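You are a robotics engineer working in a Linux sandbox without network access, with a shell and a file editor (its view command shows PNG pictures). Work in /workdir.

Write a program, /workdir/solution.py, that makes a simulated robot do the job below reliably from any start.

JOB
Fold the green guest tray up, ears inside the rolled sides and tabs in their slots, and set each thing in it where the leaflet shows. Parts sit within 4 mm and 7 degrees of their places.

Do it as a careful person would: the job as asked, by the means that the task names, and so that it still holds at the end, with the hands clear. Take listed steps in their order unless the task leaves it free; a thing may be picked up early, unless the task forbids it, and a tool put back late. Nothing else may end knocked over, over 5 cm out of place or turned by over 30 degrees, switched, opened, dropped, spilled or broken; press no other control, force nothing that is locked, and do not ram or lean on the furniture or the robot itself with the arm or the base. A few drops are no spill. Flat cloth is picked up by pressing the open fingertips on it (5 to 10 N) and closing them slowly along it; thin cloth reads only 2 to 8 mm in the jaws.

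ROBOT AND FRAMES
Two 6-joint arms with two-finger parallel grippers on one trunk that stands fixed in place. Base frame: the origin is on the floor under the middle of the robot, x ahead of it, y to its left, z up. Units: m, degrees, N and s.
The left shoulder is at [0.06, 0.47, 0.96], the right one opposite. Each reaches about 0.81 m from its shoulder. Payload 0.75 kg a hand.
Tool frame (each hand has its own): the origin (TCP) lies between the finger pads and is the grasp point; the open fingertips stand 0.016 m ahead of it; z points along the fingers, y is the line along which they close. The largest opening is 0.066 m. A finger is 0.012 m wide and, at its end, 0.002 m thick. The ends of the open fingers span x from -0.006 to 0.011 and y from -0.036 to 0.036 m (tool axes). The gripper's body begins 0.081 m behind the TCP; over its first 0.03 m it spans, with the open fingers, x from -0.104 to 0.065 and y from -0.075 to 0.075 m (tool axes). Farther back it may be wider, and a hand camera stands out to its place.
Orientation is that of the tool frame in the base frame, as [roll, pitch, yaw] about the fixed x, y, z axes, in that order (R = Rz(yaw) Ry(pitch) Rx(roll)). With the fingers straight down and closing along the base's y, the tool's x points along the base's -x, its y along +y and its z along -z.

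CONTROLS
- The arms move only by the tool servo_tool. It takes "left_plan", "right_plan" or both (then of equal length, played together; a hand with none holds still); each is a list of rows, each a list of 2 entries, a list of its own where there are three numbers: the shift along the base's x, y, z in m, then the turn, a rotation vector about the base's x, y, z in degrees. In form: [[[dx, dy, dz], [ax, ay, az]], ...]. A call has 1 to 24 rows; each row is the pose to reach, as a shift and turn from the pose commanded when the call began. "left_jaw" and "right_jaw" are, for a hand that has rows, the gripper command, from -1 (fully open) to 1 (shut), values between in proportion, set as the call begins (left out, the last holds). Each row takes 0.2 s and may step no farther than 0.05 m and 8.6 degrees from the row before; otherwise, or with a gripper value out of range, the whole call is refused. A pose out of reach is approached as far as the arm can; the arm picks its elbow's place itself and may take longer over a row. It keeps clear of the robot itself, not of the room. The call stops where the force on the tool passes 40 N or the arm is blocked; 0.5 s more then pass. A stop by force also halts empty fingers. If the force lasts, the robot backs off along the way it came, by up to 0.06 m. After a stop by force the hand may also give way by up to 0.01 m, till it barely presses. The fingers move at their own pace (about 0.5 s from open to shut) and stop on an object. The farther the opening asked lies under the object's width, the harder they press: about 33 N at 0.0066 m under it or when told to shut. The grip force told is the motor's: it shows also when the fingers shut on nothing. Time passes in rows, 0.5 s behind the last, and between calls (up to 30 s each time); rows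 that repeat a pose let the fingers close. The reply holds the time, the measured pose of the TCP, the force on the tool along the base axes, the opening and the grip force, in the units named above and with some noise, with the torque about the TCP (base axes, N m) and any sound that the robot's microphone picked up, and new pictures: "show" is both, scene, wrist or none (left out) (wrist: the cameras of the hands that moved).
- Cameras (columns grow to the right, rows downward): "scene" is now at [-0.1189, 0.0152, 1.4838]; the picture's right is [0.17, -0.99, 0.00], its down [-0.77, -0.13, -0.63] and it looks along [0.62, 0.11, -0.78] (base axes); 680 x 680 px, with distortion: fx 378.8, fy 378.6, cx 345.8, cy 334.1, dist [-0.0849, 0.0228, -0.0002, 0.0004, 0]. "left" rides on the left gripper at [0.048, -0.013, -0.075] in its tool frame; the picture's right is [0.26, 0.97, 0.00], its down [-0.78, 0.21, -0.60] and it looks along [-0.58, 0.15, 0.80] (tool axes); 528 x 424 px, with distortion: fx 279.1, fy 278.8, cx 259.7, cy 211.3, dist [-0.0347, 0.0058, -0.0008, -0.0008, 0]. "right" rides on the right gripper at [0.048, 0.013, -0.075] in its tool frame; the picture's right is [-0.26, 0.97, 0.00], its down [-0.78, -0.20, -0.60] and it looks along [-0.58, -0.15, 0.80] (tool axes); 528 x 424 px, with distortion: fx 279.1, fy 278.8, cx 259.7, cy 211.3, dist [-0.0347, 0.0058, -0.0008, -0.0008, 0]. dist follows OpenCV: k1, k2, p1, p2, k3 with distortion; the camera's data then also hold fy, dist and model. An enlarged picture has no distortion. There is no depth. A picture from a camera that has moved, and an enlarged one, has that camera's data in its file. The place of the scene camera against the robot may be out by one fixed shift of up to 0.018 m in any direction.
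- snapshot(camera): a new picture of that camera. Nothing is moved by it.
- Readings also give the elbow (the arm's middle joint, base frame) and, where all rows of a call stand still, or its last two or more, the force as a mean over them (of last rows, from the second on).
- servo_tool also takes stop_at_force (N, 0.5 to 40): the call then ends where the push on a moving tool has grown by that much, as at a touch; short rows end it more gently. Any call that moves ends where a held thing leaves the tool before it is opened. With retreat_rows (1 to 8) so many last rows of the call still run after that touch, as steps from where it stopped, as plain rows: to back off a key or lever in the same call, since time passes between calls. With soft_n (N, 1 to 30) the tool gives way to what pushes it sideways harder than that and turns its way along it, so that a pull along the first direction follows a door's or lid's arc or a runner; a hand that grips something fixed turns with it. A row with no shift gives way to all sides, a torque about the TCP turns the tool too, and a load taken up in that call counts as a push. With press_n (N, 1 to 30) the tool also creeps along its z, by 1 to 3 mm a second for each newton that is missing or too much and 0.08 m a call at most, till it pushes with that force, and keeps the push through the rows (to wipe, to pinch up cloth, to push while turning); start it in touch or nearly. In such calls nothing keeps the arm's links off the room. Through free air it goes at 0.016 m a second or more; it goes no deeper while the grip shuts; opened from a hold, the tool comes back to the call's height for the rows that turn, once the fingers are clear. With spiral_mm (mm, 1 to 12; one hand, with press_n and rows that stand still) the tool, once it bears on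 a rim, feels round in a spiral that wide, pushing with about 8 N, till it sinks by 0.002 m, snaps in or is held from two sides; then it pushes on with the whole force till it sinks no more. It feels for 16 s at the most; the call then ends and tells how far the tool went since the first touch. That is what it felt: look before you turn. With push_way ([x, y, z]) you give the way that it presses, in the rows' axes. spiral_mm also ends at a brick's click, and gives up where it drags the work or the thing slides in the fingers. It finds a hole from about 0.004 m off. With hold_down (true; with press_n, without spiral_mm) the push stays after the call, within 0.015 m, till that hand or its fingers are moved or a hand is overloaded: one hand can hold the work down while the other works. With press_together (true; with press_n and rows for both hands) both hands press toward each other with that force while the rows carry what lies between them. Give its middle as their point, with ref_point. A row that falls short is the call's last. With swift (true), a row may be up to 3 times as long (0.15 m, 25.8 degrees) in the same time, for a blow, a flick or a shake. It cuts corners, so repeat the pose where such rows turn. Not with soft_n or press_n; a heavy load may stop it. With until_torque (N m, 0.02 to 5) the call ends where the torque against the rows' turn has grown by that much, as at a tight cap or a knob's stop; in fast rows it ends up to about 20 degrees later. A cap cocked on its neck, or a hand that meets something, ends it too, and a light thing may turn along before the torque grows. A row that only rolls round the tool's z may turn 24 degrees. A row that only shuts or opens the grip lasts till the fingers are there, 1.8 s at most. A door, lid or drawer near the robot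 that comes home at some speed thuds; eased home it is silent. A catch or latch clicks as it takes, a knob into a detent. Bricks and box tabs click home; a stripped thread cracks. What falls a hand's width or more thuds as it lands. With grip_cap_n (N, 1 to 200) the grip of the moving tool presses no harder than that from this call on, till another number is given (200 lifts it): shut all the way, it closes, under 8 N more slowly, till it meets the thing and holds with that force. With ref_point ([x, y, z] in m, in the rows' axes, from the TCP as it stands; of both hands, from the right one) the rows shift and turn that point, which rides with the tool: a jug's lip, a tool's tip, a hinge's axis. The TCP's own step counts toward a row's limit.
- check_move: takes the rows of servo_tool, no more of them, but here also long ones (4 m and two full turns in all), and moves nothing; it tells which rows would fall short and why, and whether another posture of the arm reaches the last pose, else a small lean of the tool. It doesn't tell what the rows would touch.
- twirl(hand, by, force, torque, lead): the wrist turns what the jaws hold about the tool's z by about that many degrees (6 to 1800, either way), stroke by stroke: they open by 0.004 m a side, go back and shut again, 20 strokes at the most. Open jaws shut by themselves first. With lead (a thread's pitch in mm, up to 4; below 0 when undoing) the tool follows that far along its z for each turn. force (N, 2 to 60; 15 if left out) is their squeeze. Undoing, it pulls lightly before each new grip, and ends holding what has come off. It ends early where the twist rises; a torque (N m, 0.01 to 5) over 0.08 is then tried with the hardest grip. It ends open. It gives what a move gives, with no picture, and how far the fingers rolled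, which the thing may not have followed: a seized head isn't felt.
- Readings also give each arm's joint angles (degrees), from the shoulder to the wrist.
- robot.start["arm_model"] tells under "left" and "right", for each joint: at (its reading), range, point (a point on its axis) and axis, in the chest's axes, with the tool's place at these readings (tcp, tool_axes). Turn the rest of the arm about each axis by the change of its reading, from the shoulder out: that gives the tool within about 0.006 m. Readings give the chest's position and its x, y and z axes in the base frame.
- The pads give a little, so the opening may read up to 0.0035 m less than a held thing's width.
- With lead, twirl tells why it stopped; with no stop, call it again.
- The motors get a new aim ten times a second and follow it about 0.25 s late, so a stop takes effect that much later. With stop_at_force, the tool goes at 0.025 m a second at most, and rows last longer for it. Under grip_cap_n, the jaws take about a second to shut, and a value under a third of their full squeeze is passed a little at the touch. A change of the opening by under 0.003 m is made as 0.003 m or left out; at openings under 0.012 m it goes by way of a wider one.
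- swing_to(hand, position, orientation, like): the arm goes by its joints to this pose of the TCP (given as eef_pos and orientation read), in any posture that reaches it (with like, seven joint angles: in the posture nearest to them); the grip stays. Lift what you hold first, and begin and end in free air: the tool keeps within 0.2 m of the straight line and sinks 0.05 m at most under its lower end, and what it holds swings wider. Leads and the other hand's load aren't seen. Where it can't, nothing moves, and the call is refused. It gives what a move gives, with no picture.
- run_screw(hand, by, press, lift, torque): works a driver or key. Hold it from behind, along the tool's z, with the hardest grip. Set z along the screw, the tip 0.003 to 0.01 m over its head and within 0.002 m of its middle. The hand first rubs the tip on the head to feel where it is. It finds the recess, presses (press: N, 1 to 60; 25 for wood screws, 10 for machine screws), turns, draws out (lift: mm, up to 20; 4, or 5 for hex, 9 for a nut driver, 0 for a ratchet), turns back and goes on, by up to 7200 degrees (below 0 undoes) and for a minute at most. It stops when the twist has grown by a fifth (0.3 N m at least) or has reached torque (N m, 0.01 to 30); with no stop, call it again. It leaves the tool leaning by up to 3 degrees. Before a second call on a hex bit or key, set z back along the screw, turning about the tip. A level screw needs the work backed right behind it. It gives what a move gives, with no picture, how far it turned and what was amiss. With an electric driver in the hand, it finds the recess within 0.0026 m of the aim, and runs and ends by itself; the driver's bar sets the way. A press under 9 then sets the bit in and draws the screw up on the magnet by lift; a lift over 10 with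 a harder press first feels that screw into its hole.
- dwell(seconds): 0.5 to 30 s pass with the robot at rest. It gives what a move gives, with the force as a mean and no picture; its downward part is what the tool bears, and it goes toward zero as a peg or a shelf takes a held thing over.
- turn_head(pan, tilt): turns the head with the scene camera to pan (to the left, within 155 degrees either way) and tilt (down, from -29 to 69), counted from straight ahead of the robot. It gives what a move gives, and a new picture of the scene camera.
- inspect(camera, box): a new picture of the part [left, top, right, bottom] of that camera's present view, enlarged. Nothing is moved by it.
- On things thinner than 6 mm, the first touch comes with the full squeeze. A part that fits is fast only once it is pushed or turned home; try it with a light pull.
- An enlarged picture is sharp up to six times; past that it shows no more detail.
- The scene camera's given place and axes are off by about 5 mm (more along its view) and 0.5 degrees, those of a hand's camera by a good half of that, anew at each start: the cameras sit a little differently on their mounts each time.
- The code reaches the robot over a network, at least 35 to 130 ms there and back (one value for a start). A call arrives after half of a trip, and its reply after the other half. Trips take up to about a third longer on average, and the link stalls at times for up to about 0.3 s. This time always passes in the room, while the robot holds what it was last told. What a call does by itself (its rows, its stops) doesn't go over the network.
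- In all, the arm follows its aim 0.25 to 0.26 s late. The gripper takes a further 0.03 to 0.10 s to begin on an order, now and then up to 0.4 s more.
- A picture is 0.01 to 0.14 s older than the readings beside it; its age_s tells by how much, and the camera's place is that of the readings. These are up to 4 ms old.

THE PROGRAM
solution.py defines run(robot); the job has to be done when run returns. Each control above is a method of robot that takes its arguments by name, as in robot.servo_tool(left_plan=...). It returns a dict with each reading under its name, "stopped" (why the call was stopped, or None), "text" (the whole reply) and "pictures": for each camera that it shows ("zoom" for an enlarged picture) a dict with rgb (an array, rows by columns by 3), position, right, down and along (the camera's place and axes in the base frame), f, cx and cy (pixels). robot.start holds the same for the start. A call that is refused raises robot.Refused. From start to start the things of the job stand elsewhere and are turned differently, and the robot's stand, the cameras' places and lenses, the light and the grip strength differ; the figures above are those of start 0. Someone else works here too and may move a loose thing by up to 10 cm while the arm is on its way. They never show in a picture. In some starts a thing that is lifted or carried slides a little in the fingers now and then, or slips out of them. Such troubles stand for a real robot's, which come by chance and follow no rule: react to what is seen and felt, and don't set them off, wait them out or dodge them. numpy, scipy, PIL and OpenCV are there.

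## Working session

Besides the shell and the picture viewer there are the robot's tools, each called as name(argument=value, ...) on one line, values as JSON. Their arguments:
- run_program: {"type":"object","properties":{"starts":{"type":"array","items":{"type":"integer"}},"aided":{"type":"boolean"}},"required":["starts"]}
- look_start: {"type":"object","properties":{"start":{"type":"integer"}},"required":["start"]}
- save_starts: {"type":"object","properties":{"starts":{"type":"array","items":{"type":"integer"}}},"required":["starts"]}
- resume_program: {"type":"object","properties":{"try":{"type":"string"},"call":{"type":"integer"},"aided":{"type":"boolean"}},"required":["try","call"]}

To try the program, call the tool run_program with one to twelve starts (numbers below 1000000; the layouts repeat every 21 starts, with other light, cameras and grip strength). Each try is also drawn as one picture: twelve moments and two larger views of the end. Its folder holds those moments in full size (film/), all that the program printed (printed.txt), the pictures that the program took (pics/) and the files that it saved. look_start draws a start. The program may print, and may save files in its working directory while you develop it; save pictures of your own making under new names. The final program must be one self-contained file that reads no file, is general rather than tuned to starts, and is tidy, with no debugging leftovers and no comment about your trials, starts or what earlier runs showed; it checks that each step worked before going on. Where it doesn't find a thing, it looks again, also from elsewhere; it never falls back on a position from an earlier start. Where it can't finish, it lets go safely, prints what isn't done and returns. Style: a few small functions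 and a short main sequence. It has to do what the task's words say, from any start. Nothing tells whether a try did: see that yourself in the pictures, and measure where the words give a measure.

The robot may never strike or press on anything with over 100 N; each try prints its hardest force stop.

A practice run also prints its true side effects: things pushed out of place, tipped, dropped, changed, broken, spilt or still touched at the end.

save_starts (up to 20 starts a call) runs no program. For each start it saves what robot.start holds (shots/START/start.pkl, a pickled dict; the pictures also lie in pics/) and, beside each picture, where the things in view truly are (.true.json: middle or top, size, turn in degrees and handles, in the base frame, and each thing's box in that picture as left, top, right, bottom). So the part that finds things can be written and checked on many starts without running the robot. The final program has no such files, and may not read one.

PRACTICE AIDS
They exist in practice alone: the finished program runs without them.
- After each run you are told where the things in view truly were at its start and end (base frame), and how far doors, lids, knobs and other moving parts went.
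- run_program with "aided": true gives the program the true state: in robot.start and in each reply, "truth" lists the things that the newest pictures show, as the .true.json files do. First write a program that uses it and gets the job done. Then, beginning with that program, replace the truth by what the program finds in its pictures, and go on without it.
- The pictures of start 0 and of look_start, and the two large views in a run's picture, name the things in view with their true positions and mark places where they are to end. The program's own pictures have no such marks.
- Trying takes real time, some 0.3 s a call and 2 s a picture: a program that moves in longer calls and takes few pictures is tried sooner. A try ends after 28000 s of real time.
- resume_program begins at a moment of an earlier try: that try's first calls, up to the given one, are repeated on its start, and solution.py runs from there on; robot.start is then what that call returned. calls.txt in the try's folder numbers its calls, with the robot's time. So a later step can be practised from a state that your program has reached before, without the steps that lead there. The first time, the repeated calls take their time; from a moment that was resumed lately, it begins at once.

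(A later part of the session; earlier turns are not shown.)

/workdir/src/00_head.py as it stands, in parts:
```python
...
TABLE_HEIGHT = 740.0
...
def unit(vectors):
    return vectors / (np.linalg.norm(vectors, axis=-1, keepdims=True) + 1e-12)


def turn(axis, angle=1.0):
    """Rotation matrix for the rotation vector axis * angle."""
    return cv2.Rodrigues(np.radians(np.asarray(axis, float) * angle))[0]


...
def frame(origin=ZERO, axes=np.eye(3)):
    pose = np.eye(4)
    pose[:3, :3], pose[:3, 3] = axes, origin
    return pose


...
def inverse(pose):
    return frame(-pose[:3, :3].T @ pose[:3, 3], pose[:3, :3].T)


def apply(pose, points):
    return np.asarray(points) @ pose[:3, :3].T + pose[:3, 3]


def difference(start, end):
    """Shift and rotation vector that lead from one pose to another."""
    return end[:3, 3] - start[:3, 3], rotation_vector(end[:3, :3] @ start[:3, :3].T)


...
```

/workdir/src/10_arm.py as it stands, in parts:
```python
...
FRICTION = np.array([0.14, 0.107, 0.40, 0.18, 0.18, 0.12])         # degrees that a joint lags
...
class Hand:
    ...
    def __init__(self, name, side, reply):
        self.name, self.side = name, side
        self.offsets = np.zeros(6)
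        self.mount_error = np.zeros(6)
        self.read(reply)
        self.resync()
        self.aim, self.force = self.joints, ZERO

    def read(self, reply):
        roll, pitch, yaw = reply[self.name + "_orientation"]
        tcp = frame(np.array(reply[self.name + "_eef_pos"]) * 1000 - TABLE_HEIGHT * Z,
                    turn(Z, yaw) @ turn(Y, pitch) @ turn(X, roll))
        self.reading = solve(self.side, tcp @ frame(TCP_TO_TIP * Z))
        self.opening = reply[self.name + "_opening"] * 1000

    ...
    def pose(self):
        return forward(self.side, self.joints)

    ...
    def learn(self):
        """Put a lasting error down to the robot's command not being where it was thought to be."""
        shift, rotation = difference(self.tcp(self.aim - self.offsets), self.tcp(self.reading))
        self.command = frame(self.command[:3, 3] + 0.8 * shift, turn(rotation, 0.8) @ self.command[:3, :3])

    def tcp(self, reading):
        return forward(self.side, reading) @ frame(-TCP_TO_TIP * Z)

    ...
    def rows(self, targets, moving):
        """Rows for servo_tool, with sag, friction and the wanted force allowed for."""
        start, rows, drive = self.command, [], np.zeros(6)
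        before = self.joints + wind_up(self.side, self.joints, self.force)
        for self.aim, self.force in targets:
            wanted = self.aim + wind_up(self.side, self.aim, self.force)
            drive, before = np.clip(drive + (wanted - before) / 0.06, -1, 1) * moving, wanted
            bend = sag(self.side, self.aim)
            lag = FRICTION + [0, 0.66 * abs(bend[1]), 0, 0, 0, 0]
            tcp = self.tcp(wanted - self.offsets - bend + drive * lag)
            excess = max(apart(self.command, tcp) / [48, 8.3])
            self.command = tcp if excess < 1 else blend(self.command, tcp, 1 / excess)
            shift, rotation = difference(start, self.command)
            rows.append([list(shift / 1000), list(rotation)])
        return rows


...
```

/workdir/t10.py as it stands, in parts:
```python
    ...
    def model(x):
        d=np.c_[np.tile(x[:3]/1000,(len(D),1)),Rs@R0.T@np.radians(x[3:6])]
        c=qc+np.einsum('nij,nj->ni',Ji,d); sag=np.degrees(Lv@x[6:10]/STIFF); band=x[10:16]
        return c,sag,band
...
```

run_program(starts=[1,7,10,11,12,15,18,19], aided=true)

```text
start 1: the program ran to its end; ended at 146 s after 84 calls; force stops 0; side effects: none; picture: runs/044_start1/film.png
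truly, at the start (base frame, m): green guest tray middle [0.485, 0.152, 0.741], turned -77.0 degrees; mouthwash middle [0.588, -0.129, 0.776], turned -104.0 degrees; hand lotion middle [0.577, 0.352, 0.776], turned -33.0 degrees; guest soap middle [0.398, 0.375, 0.751], turned 139.0 degrees; cotton pad box middle [0.467, -0.155, 0.752], turned -108.0 degrees; lip balm tin middle [0.487, 0.361, 0.751], turned -159.0 degrees; green guest tray left inner wall middle [0.444, 0.32, 0.741], turned to -0.0 degrees (shut 90.0, open 0.0); green guest tray left wall top middle [0.45, 0.298, 0.741], turned to -0.0 degrees (shut 90.0, open 0.0); green guest tray left outer wall middle [0.455, 0.275, 0.741], turned to -0.0 degrees (shut 90.0, open 0.0); green guest tray left front ear middle [0.382, 0.258, 0.741], turned to -0.0 degrees (shut 90.0, open 0.0); green guest tray left back ear middle [0.529, 0.293, 0.741], turned to 0.0 degrees (shut 90.0, open 0.0); small trim ring middle [0.422, 0.469, 0.754], turned -90.0 degrees; green guest tray right front ear middle [0.441, 0.011, 0.741], turned to -0.0 degrees (shut 90.0, open 0.0); green guest tray front wall middle [0.41, 0.134, 0.741], turned to -0.0 degrees (shut 90.0, open 0.0); green guest tray back wall middle [0.56, 0.17, 0.741], turned to -0.0 degrees (shut 90.0, open 0.0); green guest tray right inner wall middle [0.525, -0.017, 0.741], turned to -0.0 degrees (shut 90.0, open 0.0)
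truly, at the end (base frame, m): green guest tray middle [0.485, 0.152, 0.741], turned -77.0 degrees; mouthwash middle [0.588, -0.129, 0.776], turned -104.0 degrees; hand lotion middle [0.577, 0.352, 0.776], turned -33.0 degrees; guest soap middle [0.398, 0.375, 0.751], turned 139.0 degrees; cotton pad box middle [0.467, -0.155, 0.752], turned -108.0 degrees; lip balm tin middle [0.487, 0.361, 0.751], turned -159.0 degrees; small trim ring middle [0.422, 0.469, 0.754], turned -90.0 degrees; small flush button middle [0.422, 0.542, 0.761], turned -90.0 degrees; large flush button middle [0.422, 0.615, 0.761], turned -90.0 degrees; green guest tray left inner wall middle [0.444, 0.32, 0.741], turned to -0.0 degrees (shut 90.0, open 0.0); green guest tray left wall top middle [0.45, 0.298, 0.741], turned to -0.0 degrees (shut 90.0, open 0.0); cover plate middle [0.546, 0.531, 0.767], turned -90.0 degrees; green guest tray left front ear middle [0.382, 0.258, 0.741], turned to -0.0 degrees (shut 90.0, open 0.0); green guest tray left outer wall middle [0.455, 0.275, 0.741], turned to -0.0 degrees (shut 90.0, open 0.0); green guest tray left back ear middle [0.529, 0.293, 0.741], turned to 0.0 degrees (shut 90.0, open 0.0); green guest tray front wall middle [0.41, 0.134, 0.741], turned to -0.0 degrees (shut 90.0, open 0.0)
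truly, parts that move: green guest tray left inner wall turns from 90 (shut) to 0 (open) degrees: -0 at the start, -0 to -0 on the way, -0 at the end; green guest tray left wall top turns from 90 (shut) to 0 (open) degrees: -0 at the start, -0 to -0 on the way, -0 at the end; green guest tray left outer wall turns from 90 (shut) to 0 (open) degrees: -0 at the start, -0 to -0 on the way, -0 at the end; green guest tray left front ear turns from 90 (shut) to 0 (open) degrees: -0 at the start, -0 to -0 on the way, -0 at the end; green guest tray left back ear turns from 90 (shut) to 0 (open) degrees: 0 at the start, 0 to 0 on the way, 0 at the end; green guest tray right front ear turns from 90 (shut) to 0 (open) degrees: -0 at the start, -0 to -0 on the way, -0 at the end; green guest tray front wall turns from 90 (shut) to 0 (open) degrees: -0 at the start, -0 to -0 on the way, -0 at the end; green guest tray back wall turns from 90 (shut) to 0 (open) degrees: -0 at the start, -0 to -0 on the way, -0 at the end

start 7: the program ran to its end; ended at 145 s after 80 calls; force stops 0; side effects: none; picture: runs/044_start7/film.png
truly, at the start (base frame, m): green guest tray middle [0.452, -0.073, 0.741], turned -106.0 degrees; mouthwash middle [0.544, -0.305, 0.776], turned -22.0 degrees; hand lotion middle [0.639, 0.179, 0.776], turned 81.0 degrees; guest soap middle [0.445, 0.155, 0.751], turned 37.0 degrees; cotton pad box middle [0.453, -0.351, 0.752], turned 129.0 degrees; lip balm tin middle [0.541, 0.172, 0.75], turned -62.0 degrees; green guest tray right front ear middle [0.345, -0.175, 0.741], turned to 0.0 degrees (shut 90.0, open 0.0); green guest tray right wall top middle [0.411, -0.218, 0.741], turned to -0.0 degrees (shut 90.0, open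 0.0); green guest tray right outer wall middle [0.417, -0.195, 0.741], turned to 0.0 degrees (shut 90.0, open 0.0); green guest tray right inner wall middle [0.405, -0.24, 0.741], turned to -0.0 degrees (shut 90.0, open 0.0); green guest tray right back ear middle [0.49, -0.216, 0.741], turned to 0.0 degrees (shut 90.0, open 0.0); green guest tray front wall middle [0.378, -0.052, 0.741], turned to -0.0 degrees (shut 90.0, open 0.0); green guest tray back wall middle [0.526, -0.094, 0.741], turned to -0.0 degrees (shut 90.0, open 0.0); green guest tray left front ear middle [0.415, 0.07, 0.741], turned to -0.0 degrees (shut 90.0, open 0.0); guest tray leaflet middle [0.677, -0.1, 0.888], turned -92.0 degrees; green guest tray left outer wall middle [0.487, 0.049, 0.741], turned to 0.0 degrees (shut 90.0, open 0.0)
truly, at the end (base frame, m): green guest tray middle [0.452, -0.073, 0.741], turned -106.0 degrees; mouthwash middle [0.544, -0.305, 0.776], turned -22.0 degrees; hand lotion middle [0.639, 0.179, 0.776], turned 81.0 degrees; guest soap middle [0.445, 0.155, 0.751], turned 37.0 degrees; cotton pad box middle [0.453, -0.351, 0.752], turned 129.0 degrees; lip balm tin middle [0.541, 0.172, 0.75], turned -62.0 degrees; large flush button middle [0.422, 0.415, 0.761], turned -90.0 degrees; small flush button middle [0.422, 0.342, 0.761], turned -90.0 degrees; small trim ring middle [0.422, 0.269, 0.754], turned -90.0 degrees; back plate middle [0.522, 0.565, 0.769], turned -90.0 degrees; cover plate middle [0.546, 0.331, 0.767], turned -90.0 degrees; green guest tray right inner wall middle [0.405, -0.24, 0.741], turned to -0.0 degrees (shut 90.0, open 0.0); flush plate board middle [0.552, 0.555, 0.749], turned -90.0 degrees; green guest tray right wall top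 middle [0.411, -0.218, 0.741], turned to -0.0 degrees (shut 90.0, open 0.0); green guest tray right outer wall middle [0.417, -0.195, 0.741], turned to 0.0 degrees (shut 90.0, open 0.0); green guest tray right front ear middle [0.345, -0.175, 0.741], turned to 0.0 degrees (shut 90.0, open 0.0)
truly, parts that move: green guest tray right front ear turns from 90 (shut) to 0 (open) degrees: 0 at the start, 0 to 0 on the way, 0 at the end; green guest tray right wall top turns from 90 (shut) to 0 (open) degrees: -0 at the start, -0 to -0 on the way, -0 at the end; green guest tray right outer wall turns from 90 (shut) to 0 (open) degrees: 0 at the start, 0 to 0 on the way, 0 at the end; green guest tray right inner wall turns from 90 (shut) to 0 (open) degrees: -0 at the start, -0 to -0 on the way, -0 at the end; green guest tray right back ear turns from 90 (shut) to 0 (open) degrees: 0 at the start, 0 to 0 on the way, 0 at the end; green guest tray front wall turns from 90 (shut) to 0 (open) degrees: -0 at the start, -0 to -0 on the way, -0 at the end; green guest tray back wall turns from 90 (shut) to 0 (open) degrees: -0 at the start, -0 to -0 on the way, -0 at the end; green guest tray left front ear turns from 90 (shut) to 0 (open) degrees: -0 at the start, -0 to -0 on the way, -0 at the end

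start 10: the program ran to its end; ended at 141 s after 77 calls; force stops 0; side effects: none; picture: runs/044_start10/film.png
truly, at the start (base frame, m): green guest tray middle [0.485, 0.009, 0.741], turned -66.0 degrees; mouthwash middle [0.537, -0.22, 0.776], turned 176.0 degrees; hand lotion middle [0.71, 0.264, 0.776], turned -88.0 degrees; guest soap middle [0.623, 0.284, 0.751], turned 167.0 degrees; cotton pad box middle [0.427, -0.216, 0.752], turned 108.0 degrees; lip balm tin middle [0.548, 0.26, 0.75], turned -78.0 degrees; green guest tray right front ear middle [0.468, -0.138, 0.741], turned to 0.0 degrees (shut 90.0, open 0.0); small trim ring middle [0.422, 0.369, 0.754], turned -90.0 degrees; green guest tray left inner wall middle [0.415, 0.167, 0.741], turned to -0.0 degrees (shut 90.0, open 0.0); green guest tray left wall top middle [0.424, 0.146, 0.741], turned to -0.0 degrees (shut 90.0, open 0.0); green guest tray front wall middle [0.415, -0.023, 0.741], turned to -0.0 degrees (shut 90.0, open 0.0); green guest tray left back ear middle [0.503, 0.156, 0.741], turned to 0.0 degrees (shut 90.0, open 0.0); green guest tray left outer wall middle [0.434, 0.125, 0.741], turned to 0.0 degrees (shut 90.0, open 0.0); green guest tray right outer wall middle [0.537, -0.107, 0.741], turned to 0.0 degrees (shut 90.0, open 0.0); green guest tray right wall top middle [0.546, -0.129, 0.741], turned to -0.0 degrees (shut 90.0, open 0.0); green guest tray right inner wall middle [0.555, -0.15, 0.741], turned to -0.0 degrees (shut 90.0, open 0.0)
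truly, at the end (base frame, m): green guest tray middle [0.485, 0.009, 0.741], turned -66.0 degrees; mouthwash middle [0.537, -0.22, 0.776], turned 176.0 degrees; hand lotion middle [0.71, 0.264, 0.776], turned -88.0 degrees; guest soap middle [0.623, 0.284, 0.751], turned 167.0 degrees; cotton pad box middle [0.427, -0.216, 0.752], turned 108.0 degrees; lip balm tin middle [0.548, 0.26, 0.75], turned -78.0 degrees; small flush button middle [0.422, 0.442, 0.761], turned -90.0 degrees; large flush button middle [0.422, 0.515, 0.761], turned -90.0 degrees; small trim ring middle [0.422, 0.369, 0.754], turned -90.0 degrees; cover plate middle [0.546, 0.431, 0.767], turned -90.0 degrees; back plate middle [0.522, 0.665, 0.769], turned -90.0 degrees; green guest tray left inner wall middle [0.415, 0.167, 0.741], turned to -0.0 degrees (shut 90.0, open 0.0); flush plate board middle [0.552, 0.655, 0.749], turned -90.0 degrees; green guest tray left wall top middle [0.424, 0.146, 0.741], turned to -0.0 degrees (shut 90.0, open 0.0); flush plate leaflet middle [0.684, 0.595, 0.897], turned -90.0 degrees; green guest tray right front ear middle [0.468, -0.138, 0.741], turned to 0.0 degrees (shut 90.0, open 0.0)
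truly, parts that move: green guest tray right front ear turns from 90 (shut) to 0 (open) degrees: 0 at the start, 0 to 0 on the way, 0 at the end; green guest tray left inner wall turns from 90 (shut) to 0 (open) degrees: -0 at the start, -0 to -0 on the way, -0 at the end; green guest tray left wall top turns from 90 (shut) to 0 (open) degrees: -0 at the start, -0 to -0 on the way, -0 at the end; green guest tray front wall turns from 90 (shut) to 0 (open) degrees: -0 at the start, -0 to -0 on the way, -0 at the end; green guest tray left back ear turns from 90 (shut) to 0 (open) degrees: 0 at the start, 0 to 0 on the way, 0 at the end; green guest tray left outer wall turns from 90 (shut) to 0 (open) degrees: 0 at the start, 0 to 0 on the way, 0 at the end; green guest tray right outer wall turns from 90 (shut) to 0 (open) degrees: 0 at the start, 0 to 0 on the way, 0 at the end; green guest tray right wall top turns from 90 (shut) to 0 (open) degrees: -0 at the start, -0 to -0 on the way, -0 at the end

start 11: the program ran to its end; ended at 145 s after 81 calls; force stops 0; side effects: none; picture: runs/044_start11/film.png
truly, at the start (base frame, m): green guest tray middle [0.39, 0.067, 0.741], turned -80.0 degrees; mouthwash middle [0.413, -0.161, 0.776], turned 72.0 degrees; hand lotion middle [0.563, 0.372, 0.776], turned -59.0 degrees; guest soap middle [0.344, 0.371, 0.751], turned 20.0 degrees; cotton pad box middle [0.311, -0.146, 0.752], turned 128.0 degrees; lip balm tin middle [0.476, 0.365, 0.75], turned -70.0 degrees; green guest tray left inner wall middle [0.361, 0.237, 0.741], turned to -0.0 degrees (shut 90.0, open 0.0); green guest tray left wall top middle [0.365, 0.215, 0.741], turned to -0.0 degrees (shut 90.0, open 0.0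); green guest tray left outer wall middle [0.369, 0.192, 0.741], turned to 0.0 degrees (shut 90.0, open 0.0); green guest tray left front ear middle [0.294, 0.179, 0.741], turned to -0.0 degrees (shut 90.0, open 0.0); green guest tray left back ear middle [0.443, 0.205, 0.741], turned to 0.0 degrees (shut 90.0, open 0.0); green guest tray right front ear middle [0.337, -0.072, 0.741], turned to 0.0 degrees (shut 90.0, open 0.0); green guest tray front wall middle [0.314, 0.053, 0.741], turned to -0.0 degrees (shut 90.0, open 0.0); guest tray leaflet middle [0.577, 0.096, 0.888], turned -88.0 degrees; green guest tray right outer wall middle [0.412, -0.059, 0.741], turned to 0.0 degrees (shut 90.0, open 0.0); green guest tray right wall top middle [0.416, -0.082, 0.741], turned to -0.0 degrees (shut 90.0, open 0.0)
truly, at the end (base frame, m): green guest tray middle [0.39, 0.067, 0.741], turned -80.0 degrees; mouthwash middle [0.413, -0.161, 0.776], turned 72.0 degrees; hand lotion middle [0.563, 0.372, 0.776], turned -59.0 degrees; guest soap middle [0.344, 0.371, 0.751], turned 20.0 degrees; cotton pad box middle [0.311, -0.146, 0.752], turned 128.0 degrees; lip balm tin middle [0.476, 0.365, 0.75], turned -70.0 degrees; small trim ring middle [0.322, 0.469, 0.754], turned -90.0 degrees; small flush button middle [0.322, 0.542, 0.761], turned -90.0 degrees; cover plate middle [0.446, 0.531, 0.767], turned -90.0 degrees; large flush button middle [0.322, 0.615, 0.761], turned -90.0 degrees; green guest tray left inner wall middle [0.361, 0.237, 0.741], turned to -0.0 degrees (shut 90.0, open 0.0); green guest tray left wall top middle [0.365, 0.215, 0.741], turned to -0.0 degrees (shut 90.0, open 0.0); green guest tray left outer wall middle [0.369, 0.192, 0.741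], turned to 0.0 degrees (shut 90.0, open 0.0); green guest tray left back ear middle [0.443, 0.205, 0.741], turned to 0.0 degrees (shut 90.0, open 0.0); green guest tray left front ear middle [0.294, 0.179, 0.741], turned to -0.0 degrees (shut 90.0, open 0.0); flush plate leaflet middle [0.584, 0.695, 0.897], turned -90.0 degrees
truly, parts that move: green guest tray left inner wall turns from 90 (shut) to 0 (open) degrees: -0 at the start, -0 to -0 on the way, -0 at the end; green guest tray left wall top turns from 90 (shut) to 0 (open) degrees: -0 at the start, -0 to -0 on the way, -0 at the end; green guest tray left outer wall turns from 90 (shut) to 0 (open) degrees: 0 at the start, 0 to 0 on the way, 0 at the end; green guest tray left front ear turns from 90 (shut) to 0 (open) degrees: -0 at the start, -0 to -0 on the way, -0 at the end; green guest tray left back ear turns from 90 (shut) to 0 (open) degrees: 0 at the start, 0 to 0 on the way, 0 at the end; green guest tray right front ear turns from 90 (shut) to 0 (open) degrees: 0 at the start, 0 to 0 on the way, 0 at the end; green guest tray front wall turns from 90 (shut) to 0 (open) degrees: -0 at the start, -0 to -0 on the way, -0 at the end; green guest tray right outer wall turns from 90 (shut) to 0 (open) degrees: 0 at the start, 0 to 0 on the way, 0 at the end

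start 12: the program ran to its end; ended at 139 s after 79 calls; force stops 0; side effects: none; picture: runs/044_start12/film.png
truly, at the start (base frame, m): green guest tray middle [0.506, 0.007, 0.741], turned -107.0 degrees; mouthwash middle [0.478, -0.241, 0.776], turned -27.0 degrees; hand lotion middle [0.576, 0.253, 0.776], turned 131.0 degrees; guest soap middle [0.43, 0.268, 0.751], turned 90.0 degrees; cotton pad box middle [0.398, -0.233, 0.752], turned 81.0 degrees; lip balm tin middle [0.508, 0.265, 0.75], turned 153.0 degrees; green guest tray right front ear middle [0.397, -0.093, 0.741], turned to 0.0 degrees (shut 90.0, open 0.0); green guest tray right inner wall middle [0.456, -0.159, 0.741], turned to -0.0 degrees (shut 90.0, open 0.0); green guest tray right wall top middle [0.462, -0.137, 0.741], turned to -0.0 degrees (shut 90.0, open 0.0); green guest tray right outer wall middle [0.469, -0.115, 0.741], turned to 0.0 degrees (shut 90.0, open 0.0); back plate middle [0.522, 0.665, 0.769], turned -90.0 degrees; large flush button middle [0.422, 0.515, 0.761], turned -90.0 degrees; green guest tray front wall middle [0.432, 0.029, 0.741], turned to -0.0 degrees (shut 90.0, open 0.0); flush plate board middle [0.552, 0.655, 0.749], turned -90.0 degrees; green guest tray right back ear middle [0.541, -0.137, 0.741], turned to -0.0 degrees (shut 90.0, open 0.0); small flush button middle [0.422, 0.442, 0.761], turned -90.0 degrees
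truly, at the end (base frame, m): green guest tray middle [0.506, 0.007, 0.741], turned -107.0 degrees; mouthwash middle [0.478, -0.241, 0.776], turned -27.0 degrees; hand lotion middle [0.576, 0.253, 0.776], turned 131.0 degrees; guest soap middle [0.43, 0.268, 0.751], turned 90.0 degrees; cotton pad box middle [0.398, -0.233, 0.752], turned 81.0 degrees; lip balm tin middle [0.508, 0.265, 0.75], turned 153.0 degrees; small flush button middle [0.422, 0.442, 0.761], turned -90.0 degrees; large flush button middle [0.422, 0.515, 0.761], turned -90.0 degrees; small trim ring middle [0.422, 0.369, 0.754], turned -90.0 degrees; cover plate middle [0.546, 0.431, 0.767], turned -90.0 degrees; back plate middle [0.522, 0.665, 0.769], turned -90.0 degrees; flush plate board middle [0.552, 0.655, 0.749], turned -90.0 degrees; green guest tray right inner wall middle [0.456, -0.159, 0.741], turned to -0.0 degrees (shut 90.0, open 0.0); flush plate leaflet middle [0.684, 0.595, 0.897], turned -90.0 degrees; green guest tray left front ear middle [0.47, 0.15, 0.741], turned to -0.0 degrees (shut 90.0, open 0.0); green guest tray right wall top middle [0.462, -0.137, 0.741], turned to -0.0 degrees (shut 90.0, open 0.0)
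truly, parts that move: green guest tray right front ear turns from 90 (shut) to 0 (open) degrees: 0 at the start, 0 to 0 on the way, 0 at the end; green guest tray right inner wall turns from 90 (shut) to 0 (open) degrees: -0 at the start, -0 to -0 on the way, -0 at the end; green guest tray right wall top turns from 90 (shut) to 0 (open) degrees: -0 at the start, -0 to -0 on the way, -0 at the end; green guest tray right outer wall turns from 90 (shut) to 0 (open) degrees: 0 at the start, 0 to 0 on the way, 0 at the end; green guest tray front wall turns from 90 (shut) to 0 (open) degrees: -0 at the start, -0 to -0 on the way, -0 at the end; green guest tray right back ear turns from 90 (shut) to 0 (open) degrees: -0 at the start, -0 to -0 on the way, -0 at the end; green guest tray left front ear turns from 90 (shut) to 0 (open) degrees: -0 at the start, -0 to -0 on the way, -0 at the end; green guest tray left outer wall turns from 90 (shut) to 0 (open) degrees: 0 at the start, 0 to 0 on the way, 0 at the end

start 15: the program ran to its end; ended at 149 s after 84 calls; force stops 0; side effects: none; picture: runs/044_start15/film.png
truly, at the start (base frame, m): green guest tray middle [0.431, -0.068, 0.741], turned -96.0 degrees; mouthwash middle [0.639, -0.29, 0.776], turned 143.0 degrees; hand lotion middle [0.468, 0.239, 0.776], turned 24.0 degrees; guest soap middle [0.389, 0.218, 0.751], turned -105.0 degrees; cotton pad box middle [0.362, -0.292, 0.752], turned 79.0 degrees; lip balm tin middle [0.608, 0.232, 0.75], turned -20.0 degrees; green guest tray right inner wall middle [0.412, -0.24, 0.741], turned to -0.0 degrees (shut 90.0, open 0.0); green guest tray right wall top middle [0.414, -0.217, 0.741], turned to -0.0 degrees (shut 90.0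, open 0.0); green guest tray right outer wall middle [0.417, -0.194, 0.741], turned to 0.0 degrees (shut 90.0, open 0.0); green guest tray right back ear middle [0.492, -0.202, 0.741], turned to 0.0 degrees (shut 90.0, open 0.0); green guest tray right front ear middle [0.342, -0.186, 0.741], turned to 0.0 degrees (shut 90.0, open 0.0); green guest tray back wall middle [0.507, -0.076, 0.741], turned to -0.0 degrees (shut 90.0, open 0.0); green guest tray left front ear middle [0.37, 0.067, 0.741], turned to -0.0 degrees (shut 90.0, open 0.0); green guest tray front wall middle [0.354, -0.059, 0.741], turned to -0.0 degrees (shut 90.0, open 0.0); guest tray leaflet middle [0.635, -0.031, 0.888], turned -92.0 degrees; green guest tray left outer wall middle [0.445, 0.059, 0.741], turned to 0.0 degrees (shut 90.0, open 0.0)
truly, at the end (base frame, m): green guest tray middle [0.431, -0.068, 0.741], turned -96.0 degrees; mouthwash middle [0.639, -0.29, 0.776], turned 143.0 degrees; hand lotion middle [0.468, 0.239, 0.776], turned 24.0 degrees; guest soap middle [0.389, 0.218, 0.751], turned -105.0 degrees; cotton pad box middle [0.362, -0.292, 0.752], turned 79.0 degrees; lip balm tin middle [0.608, 0.232, 0.75], turned -20.0 degrees; large flush button middle [0.372, 0.465, 0.761], turned -90.0 degrees; small flush button middle [0.372, 0.392, 0.761], turned -90.0 degrees; small trim ring middle [0.372, 0.319, 0.754], turned -90.0 degrees; cover plate middle [0.496, 0.381, 0.767], turned -90.0 degrees; back plate middle [0.472, 0.615, 0.769], turned -90.0 degrees; green guest tray right inner wall middle [0.412, -0.24, 0.741], turned to -0.0 degrees (shut 90.0, open 0.0); flush plate board middle [0.502, 0.605, 0.749], turned -90.0 degrees; green guest tray right wall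 top middle [0.414, -0.217, 0.741], turned to -0.0 degrees (shut 90.0, open 0.0); flush plate leaflet middle [0.634, 0.545, 0.897], turned -90.0 degrees; green guest tray right front ear middle [0.342, -0.186, 0.741], turned to 0.0 degrees (shut 90.0, open 0.0)
truly, parts that move: green guest tray right inner wall turns from 90 (shut) to 0 (open) degrees: -0 at the start, -0 to -0 on the way, -0 at the end; green guest tray right wall top turns from 90 (shut) to 0 (open) degrees: -0 at the start, -0 to -0 on the way, -0 at the end; green guest tray right outer wall turns from 90 (shut) to 0 (open) degrees: 0 at the start, 0 to 0 on the way, 0 at the end; green guest tray right back ear turns from 90 (shut) to 0 (open) degrees: 0 at the start, 0 to 0 on the way, 0 at the end; green guest tray right front ear turns from 90 (shut) to 0 (open) degrees: 0 at the start, 0 to 0 on the way, 0 at the end; green guest tray back wall turns from 90 (shut) to 0 (open) degrees: -0 at the start, -0 to -0 on the way, -0 at the end; green guest tray left front ear turns from 90 (shut) to 0 (open) degrees: -0 at the start, -0 to -0 on the way, -0 at the end; green guest tray front wall turns from 90 (shut) to 0 (open) degrees: -0 at the start, -0 to -0 on the way, -0 at the end

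start 18: the program ran to its end; ended at 147 s after 84 calls; force stops 0; side effects: none; picture: runs/044_start18/film.png
truly, at the start (base frame, m): green guest tray middle [0.481, -0.022, 0.741], turned -91.0 degrees; mouthwash middle [0.465, -0.301, 0.776], turned -108.0 degrees; hand lotion middle [0.375, 0.244, 0.776], turned 14.0 degrees; guest soap middle [0.552, 0.215, 0.751], turned -70.0 degrees; cotton pad box middle [0.632, -0.303, 0.752], turned 19.0 degrees; lip balm tin middle [0.653, 0.235, 0.75], turned 98.0 degrees; green guest tray left front ear middle [0.407, 0.106, 0.741], turned to -0.0 degrees (shut 90.0, open 0.0); green guest tray left inner wall middle [0.483, 0.151, 0.741], turned to -0.0 degrees (shut 90.0, open 0.0); green guest tray left wall top middle [0.483, 0.128, 0.741], turned to -0.0 degrees (shut 90.0, open 0.0); green guest tray left outer wall middle [0.483, 0.105, 0.741], turned to 0.0 degrees (shut 90.0, open 0.0); small trim ring middle [0.422, 0.319, 0.754], turned -90.0 degrees; green guest tray right front ear middle [0.404, -0.149, 0.741], turned to 0.0 degrees (shut 90.0, open 0.0); green guest tray right inner wall middle [0.479, -0.195, 0.741], turned to -0.0 degrees (shut 90.0, open 0.0); green guest tray right wall top middle [0.48, -0.172, 0.741], turned to -0.0 degrees (shut 90.0, open 0.0); green guest tray front wall middle [0.404, -0.021, 0.741], turned to -0.0 degrees (shut 90.0, open 0.0); green guest tray right outer wall middle [0.48, -0.149, 0.741], turned to 0.0 degrees (shut 90.0, open 0.0)
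truly, at the end (base frame, m): green guest tray middle [0.481, -0.022, 0.741], turned -91.0 degrees; mouthwash middle [0.465, -0.301, 0.776], turned -108.0 degrees; hand lotion middle [0.375, 0.244, 0.776], turned 14.0 degrees; guest soap middle [0.552, 0.215, 0.751], turned -70.0 degrees; cotton pad box middle [0.632, -0.303, 0.752], turned 19.0 degrees; lip balm tin middle [0.653, 0.235, 0.75], turned 98.0 degrees; large flush button middle [0.422, 0.465, 0.761], turned -90.0 degrees; small flush button middle [0.422, 0.392, 0.761], turned -90.0 degrees; small trim ring middle [0.422, 0.319, 0.754], turned -90.0 degrees; cover plate middle [0.546, 0.381, 0.767], turned -90.0 degrees; back plate middle [0.522, 0.615, 0.769], turned -90.0 degrees; flush plate board middle [0.552, 0.605, 0.749], turned -90.0 degrees; green guest tray right inner wall middle [0.479, -0.195, 0.741], turned to -0.0 degrees (shut 90.0, open 0.0); flush plate leaflet middle [0.684, 0.545, 0.897], turned -90.0 degrees; green guest tray right front ear middle [0.404, -0.149, 0.741], turned to 0.0 degrees (shut 90.0, open 0.0); green guest tray right wall top middle [0.48, -0.172, 0.741], turned to -0.0 degrees (shut 90.0, open 0.0)
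truly, parts that move: green guest tray left front ear turns from 90 (shut) to 0 (open) degrees: -0 at the start, -0 to -0 on the way, -0 at the end; green guest tray left inner wall turns from 90 (shut) to 0 (open) degrees: -0 at the start, -0 to -0 on the way, -0 at the end; green guest tray left wall top turns from 90 (shut) to 0 (open) degrees: -0 at the start, -0 to -0 on the way, -0 at the end; green guest tray left outer wall turns from 90 (shut) to 0 (open) degrees: 0 at the start, 0 to 0 on the way, 0 at the end; green guest tray right front ear turns from 90 (shut) to 0 (open) degrees: 0 at the start, 0 to 0 on the way, 0 at the end; green guest tray right inner wall turns from 90 (shut) to 0 (open) degrees: -0 at the start, -0 to -0 on the way, -0 at the end; green guest tray right wall top turns from 90 (shut) to 0 (open) degrees: -0 at the start, -0 to -0 on the way, -0 at the end; green guest tray front wall turns from 90 (shut) to 0 (open) degrees: -0 at the start, -0 to -0 on the way, -0 at the end

start 19: the program ran to its end; ended at 146 s after 82 calls; force stops 0; side effects: none; picture: runs/044_start19/film.png
truly, at the start (base frame, m): green guest tray middle [0.448, -0.127, 0.741], turned -87.0 degrees; mouthwash middle [0.637, -0.348, 0.776], turned -114.0 degrees; hand lotion middle [0.636, 0.172, 0.776], turned -46.0 degrees; guest soap middle [0.356, 0.156, 0.751], turned 94.0 degrees; cotton pad box middle [0.43, -0.36, 0.752], turned 4.0 degrees; lip balm tin middle [0.46, 0.163, 0.75], turned 5.0 degrees; green guest tray right front ear middle [0.379, -0.258, 0.741], turned to 0.0 degrees (shut 90.0, open 0.0); green guest tray right outer wall middle [0.454, -0.254, 0.741], turned to 0.0 degrees (shut 90.0,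 open 0.0); green guest tray right wall top middle [0.455, -0.277, 0.741], turned to -0.0 degrees (shut 90.0, open 0.0); green guest tray right inner wall middle [0.456, -0.3, 0.741], turned to -0.0 degrees (shut 90.0, open 0.0); green guest tray front wall middle [0.371, -0.131, 0.741], turned to -0.0 degrees (shut 90.0, open 0.0); green guest tray right back ear middle [0.53, -0.251, 0.741], turned to 0.0 degrees (shut 90.0, open 0.0); guest tray leaflet middle [0.632, -0.089, 0.888], turned -91.0 degrees; green guest tray back wall middle [0.525, -0.124, 0.741], turned to -0.0 degrees (shut 90.0, open 0.0); green guest tray left front ear middle [0.367, -0.003, 0.741], turned to -0.0 degrees (shut 90.0, open 0.0); green guest tray left inner wall middle [0.441, 0.046, 0.741], turned to -0.0 degrees (shut 90.0, open 0.0)
truly, at the end (base frame, m): green guest tray middle [0.448, -0.127, 0.741], turned -87.0 degrees; mouthwash middle [0.637, -0.348, 0.776], turned -114.0 degrees; hand lotion middle [0.636, 0.172, 0.776], turned -46.0 degrees; guest soap middle [0.356, 0.156, 0.751], turned 94.0 degrees; cotton pad box middle [0.43, -0.36, 0.752], turned 4.0 degrees; lip balm tin middle [0.46, 0.163, 0.75], turned 5.0 degrees; large flush button middle [0.372, 0.415, 0.761], turned -90.0 degrees; small flush button middle [0.372, 0.342, 0.761], turned -90.0 degrees; back plate middle [0.472, 0.565, 0.769], turned -90.0 degrees; cover plate middle [0.496, 0.331, 0.767], turned -90.0 degrees; small trim ring middle [0.372, 0.269, 0.754], turned -90.0 degrees; green guest tray right inner wall middle [0.456, -0.3, 0.741], turned to -0.0 degrees (shut 90.0, open 0.0); green guest tray right front ear middle [0.379, -0.258, 0.741], turned to 0.0 degrees (shut 90.0, open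 0.0); flush plate board middle [0.502, 0.555, 0.749], turned -90.0 degrees; green guest tray right wall top middle [0.455, -0.277, 0.741], turned to -0.0 degrees (shut 90.0, open 0.0); flush plate leaflet middle [0.634, 0.495, 0.897], turned -90.0 degrees
truly, parts that move: green guest tray right front ear turns from 90 (shut) to 0 (open) degrees: 0 at the start, 0 to 0 on the way, 0 at the end; green guest tray right outer wall turns from 90 (shut) to 0 (open) degrees: 0 at the start, 0 to 0 on the way, 0 at the end; green guest tray right wall top turns from 90 (shut) to 0 (open) degrees: -0 at the start, -0 to -0 on the way, -0 at the end; green guest tray right inner wall turns from 90 (shut) to 0 (open) degrees: -0 at the start, -0 to -0 on the way, -0 at the end; green guest tray front wall turns from 90 (shut) to 0 (open) degrees: -0 at the start, -0 to -0 on the way, -0 at the end; green guest tray right back ear turns from 90 (shut) to 0 (open) degrees: 0 at the start, 0 to 0 on the way, 0 at the end; green guest tray back wall turns from 90 (shut) to 0 (open) degrees: -0 at the start, -0 to -0 on the way, -0 at the end; green guest tray left front ear turns from 90 (shut) to 0 (open) degrees: -0 at the start, -0 to -0 on the way, -0 at the end
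```

```bash
cd /workdir; python3 -c "
import pickle,glob,numpy as np
np.set_printoptions(precision=2,suppress=True,linewidth=170)
L=np.array([pickle.load(open(f,'rb'))['log'] for f in sorted(glob.glob('runs/044*/out.pkl'))])
print(L.mean(0)); print(L.std(0).mean(0))"
```

```text
[[ 0.22 -0.32  0.04  0.1   0.01  0.09  3.64  0.43  1.05  0.35]
 [-0.07 -0.05  0.02 -0.02  0.04  0.    1.59  0.25  0.65  0.17]
 [-0.01 -0.07  0.08 -0.03 -0.07 -0.18  1.68  0.41  0.61  0.27]
 [ 0.15 -0.01  0.08 -0.87 -0.05  1.24  1.17  0.44  1.17  0.44]
 [-0.05  0.11 -0.19  0.04  0.19  0.15  1.33  0.39  0.64  0.24]
 [ 0.02  0.05  0.03 -0.25 -0.02  0.24  1.12  0.26  1.12  0.26]
 [ 0.02 -0.03  0.1  -0.03 -0.14 -0.15  1.41  0.33  1.41  0.33]
 [ 0.02  0.03  0.18  0.07 -0.02 -0.2   1.96  0.43  1.96  0.43]
 [ 0.1   0.02  0.12 -0.29 -0.07  0.26  1.36  0.28  1.36  0.28]
 [-0.02  0.06  0.04  0.22 -0.03 -0.37  1.39  0.37  1.39  0.37]
 [-0.19 -0.38  0.18 -0.04 -0.14  0.06  3.02  0.49  1.05  0.18]
 [ 0.03 -0.1  -0.07  0.03  0.19  0.07  1.88  0.28  1.33  0.22]
 [ 0.05 -0.03 -0.02 -0.08  0.    0.3   2.26  0.32  1.49  0.31]
 [-0.11 -0.07  0.2   0.04 -0.17 -0.23  1.68  0.35  1.68  0.35]
 [-0.04 -0.    0.25  0.15 -0.04 -0.37  1.91  0.39  1.46  0.24]
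 [-0.03 -0.02 -0.09  0.42 -0.16 -0.36  2.09  0.41  2.09  0.41]
 [-0.04  0.15 -0.22 -0.01  0.01  0.19  1.78  0.37  1.78  0.37]
 [ 0.01  0.17 -0.28 -0.24  0.18  0.35  1.98  0.44  1.98  0.44]
 [-0.09 -0.   -0.08  0.25 -0.12 -0.25  1.93  0.34  1.93  0.34]
 [ 0.02  0.11 -0.16 -0.32  0.11  0.51  1.28  0.41  1.28  0.41]]
[0.13 0.21 0.34 0.38 0.25 0.44 0.71 0.12 0.78 0.12]
```

```bash
cd /workdir && python3 - <<'EOF'
s=open('src/10_arm.py').read()
s=s.replace("""        self.mount_error = np.zeros(6)
        self.read(reply)
""","""        self.mount_error = np.zeros(6)
        self.extra_lag, self.drive = np.zeros(6), np.zeros(6)
        self.read(reply)
""")
s=s.replace('''        """Put a lasting error down to the robot's command not being where it was thought to be."""
        shift, rotation = difference(self.tcp(self.aim - self.offsets), self.tcp(self.reading))
        self.command = frame(self.command[:3, 3] + 0.8 * shift, turn(rotation, 0.8) @ self.command[:3, :3])
''','''        """Put half of an error down to friction and half to the command not being where it was thought."""
        extra = self.extra_lag + self.drive * (self.aim - self.joints) / 2
        self.extra_lag = np.clip(extra, -0.12, 0.12)
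        shift, rotation = difference(self.tcp(self.aim - self.offsets), self.tcp(self.reading)) 
        self.command = frame(self.command[:3, 3] + shift / 2, turn(rotation, 0.5) @ self.command[:3, :3])
''')
s=s.replace("""        start, rows, drive = self.command, [], np.zeros(6)
""","""        start, rows, self.drive = self.command, [], np.zeros(6)
""").replace("""            drive, before = np.clip(drive + (wanted - before) / 0.06, -1, 1) * moving, wanted
""","""            self.drive, before = np.clip(self.drive + (wanted - before) / 0.06, -1, 1) * moving, wanted
""").replace("lag = FRICTION + [0,","lag = FRICTION + self.extra_lag + [0,").replace("- bend + drive * lag","- bend + self.drive * lag")
open('src/10_arm.py','w').write(s)
EOF
cat > src/20_view.py <<'EOF'
# ---------------------------------------------------------------- pictures

class View:
    """A picture without distortion, and the pose of the camera that took it."""

    def __init__(self, picture, error=np.eye(4)):
        self.focal = np.array([picture["f"], picture.get("fy") or picture["f"]])
        self.centre = np.array([picture["cx"], picture["cy"]])
        self.rgb = np.asarray(picture["rgb"])
        if picture.get("dist") is not None:
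            lens = np.vstack([np.column_stack([np.diag(self.focal), self.centre]), Z])
            self.rgb = cv2.undistort(self.rgb, lens, np.array(picture["dist"], float))
        self.rgb = self.rgb.astype(np.float32)
        axes = np.column_stack([picture[name] for name in ("right", "down", "along")])
        self.stated = frame(np.array(picture["position"]) * 1000 - TABLE_HEIGHT * Z, axes)
        self.pose = error @ self.stated

    @property
    def eye(self):
        return self.pose[:3, 3]

    def project(self, points):
        local = (points - self.eye) @ self.pose[:3, :3]
        return self.centre + self.focal * local[..., :2] / np.maximum(local[..., 2:], 5)

    def rays(self, pixels):
        slopes = (pixels - self.centre) / self.focal
        return slopes @ self.pose[:3, :2].T + self.pose[:3, 2]

    def on_level(self, pixels, height=0.0):
        """Where the rays through these pixels meet a level plane."""
        rays = self.rays(pixels)
        return self.eye + rays * (height - self.eye[2]) / np.minimum(rays[..., 2:], -1e-3)

    def sample(self, image, pixels):
        return ndimage.map_coordinates(image, [pixels[..., 1], pixels[..., 0]], order=1, mode="nearest")

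    def contains(self, pixels, border=4):
        return ((pixels > border) & (pixels < np.array(self.rgb.shape[1::-1]) - 1 - border)).all(-1)

    def paint(self, polygons):
        """Mask of the pixels covered by polygons in space."""
        mask = np.zeros(self.rgb.shape[:2], np.uint8)
        for polygon in polygons:
            corners = np.clip(self.project(polygon), -3e4, 3e4)
            cv2.fillPoly(mask, [np.round(corners * 16).astype(np.int32)], 1, shift=4)
        return mask > 0


def opened(mask, width):
    return cv2.morphologyEx(mask.astype(np.uint8), cv2.MORPH_OPEN, np.ones((width, width), np.uint8)) > 0


def grown(mask, width):
    return cv2.dilate(mask.astype(np.uint8), np.ones((2 * width + 1,) * 2, np.uint8)) > 0


def blobs(mask, smallest):
    """Masks of the connected parts of a mask, the largest first."""
    _, labels, stats, _ = cv2.connectedComponentsWithStats(mask.astype(np.uint8), connectivity=4)
    areas = stats[1:, cv2.CC_STAT_AREA]
    return [labels == index + 1 for index in np.argsort(-areas) if areas[index] >= smallest]


def pixels_of(mask):
    return np.argwhere(mask)[:, ::-1].astype(float)


def borders(view, strength, inside):
    """Points where an image falls off steeply beside a mask, with the outward normals there."""
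    smooth = cv2.GaussianBlur(strength, (0, 0), 0.9)
    fall = -np.dstack(np.gradient(smooth)[::-1])
    steep = np.linalg.norm(fall, axis=2)
    candidates = grown(inside, 3) & (steep > 2) & (steep > 0.12 * smooth)
    points, normals = pixels_of(candidates), unit(fall[candidates])
    before, here, after = (view.sample(steep, points + k * normals) for k in (-1, 0, 1))
    points += normals * (0.5 * (before - after) / np.minimum(before - 2 * here + after, -1e-6))[:, None]
    within = view.sample(smooth, points - 2.5 * normals)
    beyond = np.minimum(*(view.sample(smooth, points + k * normals) for k in (1.5, 3)))
    good = (here >= before) & (here > after) & (beyond < 0.5 * within) & view.contains(points)
    good &= view.sample(inside.astype(np.float32), points - 2.5 * normals) > 0.5
    return points[good], normals[good]


def match(view, seen, outline, gate):
    """Pair border points with the nearest like-facing points of an outline in space."""
    (pixels, normals), (points, tangents, outwards) = seen, outline
    drawn = view.project(points)
    along = unit(view.project(points + tangents) - drawn)
    across = along[:, ::-1] * [1, -1]
    across *= np.sign(((view.project(points + outwards) - drawn) * across).sum(1))[:, None]
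    spacing = 2 * view.focal[0] / np.linalg.norm(points - view.eye, axis=1).min()
    weight = 2 * gate + 2 * spacing
    distance, nearest = cKDTree(np.c_[drawn, weight * across]).query(np.c_[pixels, weight * normals])
    miss = ((drawn[nearest] - pixels) * across[nearest]).sum(1)
    good = (distance < 1.3 * gate + spacing) & (np.abs(miss) < gate)
    return good, nearest, across[nearest]


def fit(model, sights, start, spread, gates):
    """Adjust numbers so that outlines meet the borders seen.

    model(numbers) gives a pair of camera pose and thing's pose for each sight, which is a view,
    its border points and the thing's outline. Returns the numbers and each sight's share of
    border points that were met.
    """
    def misses(numbers, pairs, gate):
        errors = [(numbers - start) / spread]
        for (view, _, _), (camera, thing), (points, pixels, across) in zip(sights, model(numbers), pairs):
            view.pose = camera
            miss = ((view.project(apply(thing, points)) - pixels) * across).sum(1) / (0.3 * gate)
            errors.append(np.sign(miss) * np.sqrt(np.log1p(miss**2) * 40 / (len(miss) + 100)))
        return np.concatenate(errors)

    numbers, shares = np.array(start, float), []
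    for gate in gates:
        pairs, shares = [], []
        for (view, seen, outline), (camera, thing) in zip(sights, model(numbers)):
            view.pose = inverse(thing) @ camera
            good, nearest, across = match(view, seen, outline, gate)
            pairs.append((outline[0][nearest[good]], seen[0][good], across[good]))
            shares.append(good.sum() / max(len(good), 1))
        numbers = least_squares(misses, numbers, x_scale=spread, max_nfev=6, args=(pairs, gate)).x
    misses(numbers, pairs, gates[-1])
    return numbers, np.array(shares)


EOF
cat > off.py <<'EOF'
import glob,pickle,sys,time
exec(''.join(open(f).read() for f in sorted(glob.glob('/workdir/src/*.py'))))
np.set_printoptions(precision=2, suppress=True, linewidth=170)
def sets():
    for f in sorted(glob.glob('/workdir/runs/04[34]*/out.pkl'),key=lambda f:int(f.split('start')[1].split('/')[0])):
        yield int(f.split('start')[1].split('/')[0]),pickle.load(open(f,'rb'))
def truths(*rs):
    T={}
    for r in rs:
        for t in r.get('truth') or []: T[t['name'].replace('green guest ','')]=t
    return T
def mm(p): return np.array(p)*1000-TABLE_HEIGHT*Z
def mont(ims,c,name='m',k=1):
    ims=[cv2.resize(np.clip(i,0,255).astype(np.uint8),None,fx=k,fy=k,interpolation=cv2.INTER_AREA) for i in ims]
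    h,w=max(i.shape[0] for i in ims),max(i.shape[1] for i in ims); o=np.zeros((h*((len(ims)+c-1)//c),w*c,3),np.uint8)
    for n,i in enumerate(ims): o[n//c*h:n//c*h+i.shape[0],n%c*w:n%c*w+i.shape[1]]=i
    cv2.imwrite(f'/workdir/pics/{name}.png',o[:,:,::-1])
def dots(im,P,col,r=0):
    for u,v in np.round(P).astype(int):
        if 0<=u<im.shape[1] and 0<=v<im.shape[0]: im[max(v-r,0):v+r+1,max(u-r,0):u+r+1]=col
EOF
cat > t12.py <<'EOF'
exec(open('off.py').read())
ims=[]
for s,d in sets():
    T=truths(d['scene'],*d['zooms']); v=View(d['zooms'][1]['pictures']['zoom']); ims.append(v.rgb)
    def col(v,P):
        u=np.round(v.project(P)).astype(int); return np.median(v.rgb[u[1]-3:u[1]+4,u[0]-3:u[0]+4].reshape(-1,3),0).astype(int)
    c=mm(T['tray']['centre']); h=[View(x[2]['pictures'][x[0]]) for x in (d['hand'][1],d['hand'][11])]
    print(s,'green',col(v,c),[col(x,c) for x in h],'table',col(v,c*[1,1,0]+[-115,0,0]),[col(x,c*[1,1,0]+[-115,0,0]) for x in h])
mont(ims,4,k=0.7)
print({k:(type(x),) for k,x in d['zooms'][0]['pictures']['zoom'].items()})
EOF
python3 t12.py
```

```text
0 green [ 97 147 108] [array([ 83, 129,  93]), array([ 79, 121,  86])] table [213 210 208] [array([219, 225, 229]), array([200, 198, 193])]
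1 green [106 166 129] [array([117, 181, 141]), array([106, 159, 121])] table [216 214 216] [array([255, 255, 255]), array([222, 216, 216])]
6 green [ 88 131  95] [array([ 84, 128,  85]), array([ 77, 124,  86])] table [205 200 194] [array([255, 253, 241]), array([200, 197, 188])]
7 green [102 161 119] [array([ 96, 160, 122]), array([ 90, 140, 105])] table [133 168 133] [array([49, 47, 45]), array([155, 125, 105])]
10 green [ 99 155 112] [array([ 88, 136, 100]), array([ 78, 119,  86])] table [104 155 115] [array([202, 199, 197]), array([182, 164, 150])]
11 green [109 172 128] [array([106, 166, 121]), array([ 78, 122,  87])] table [217 216 214] [array([233, 232, 231]), array([192, 193, 190])]
12 green [112 167 121] [array([ 89, 140, 101]), array([104, 144,  99])] table [243 240 234] [array([212, 214, 212]), array([234, 214, 201])]
13 green [ 93 141 102] [array([ 98, 163, 119]), array([ 90, 138,  99])] table [ 95 146 106] [array([245, 254, 255]), array([227, 222, 214])]
15 green [ 77 131 100] [array([ 84, 132,  98]), array([ 87, 128,  95])] table [164 170 176] [array([222, 225, 229]), array([201, 194, 192])]
18 green [ 78 126 107] [array([ 67, 113,  90]), array([ 73, 120,  94])] table [195 196 214] [array([ 68, 112,  90]), array([180, 179, 184])]
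19 green [117 178 123] [array([ 90, 144, 104]), array([114, 169, 119])] table [216 212 194] [array([197, 199, 200]), array([237, 231, 221])]
{'position': (<class 'numpy.ndarray'>,), 'right': (<class 'numpy.ndarray'>,), 'down': (<class 'numpy.ndarray'>,), 'along': (<class 'numpy.ndarray'>,), 'f': (<class 'float'>,), 'cx': (<class 'float'>,), 'cy': (<class 'float'>,), 'age_s': (<class 'float'>,), 'rgb': (<class 'numpy.ndarray'>,)}
```

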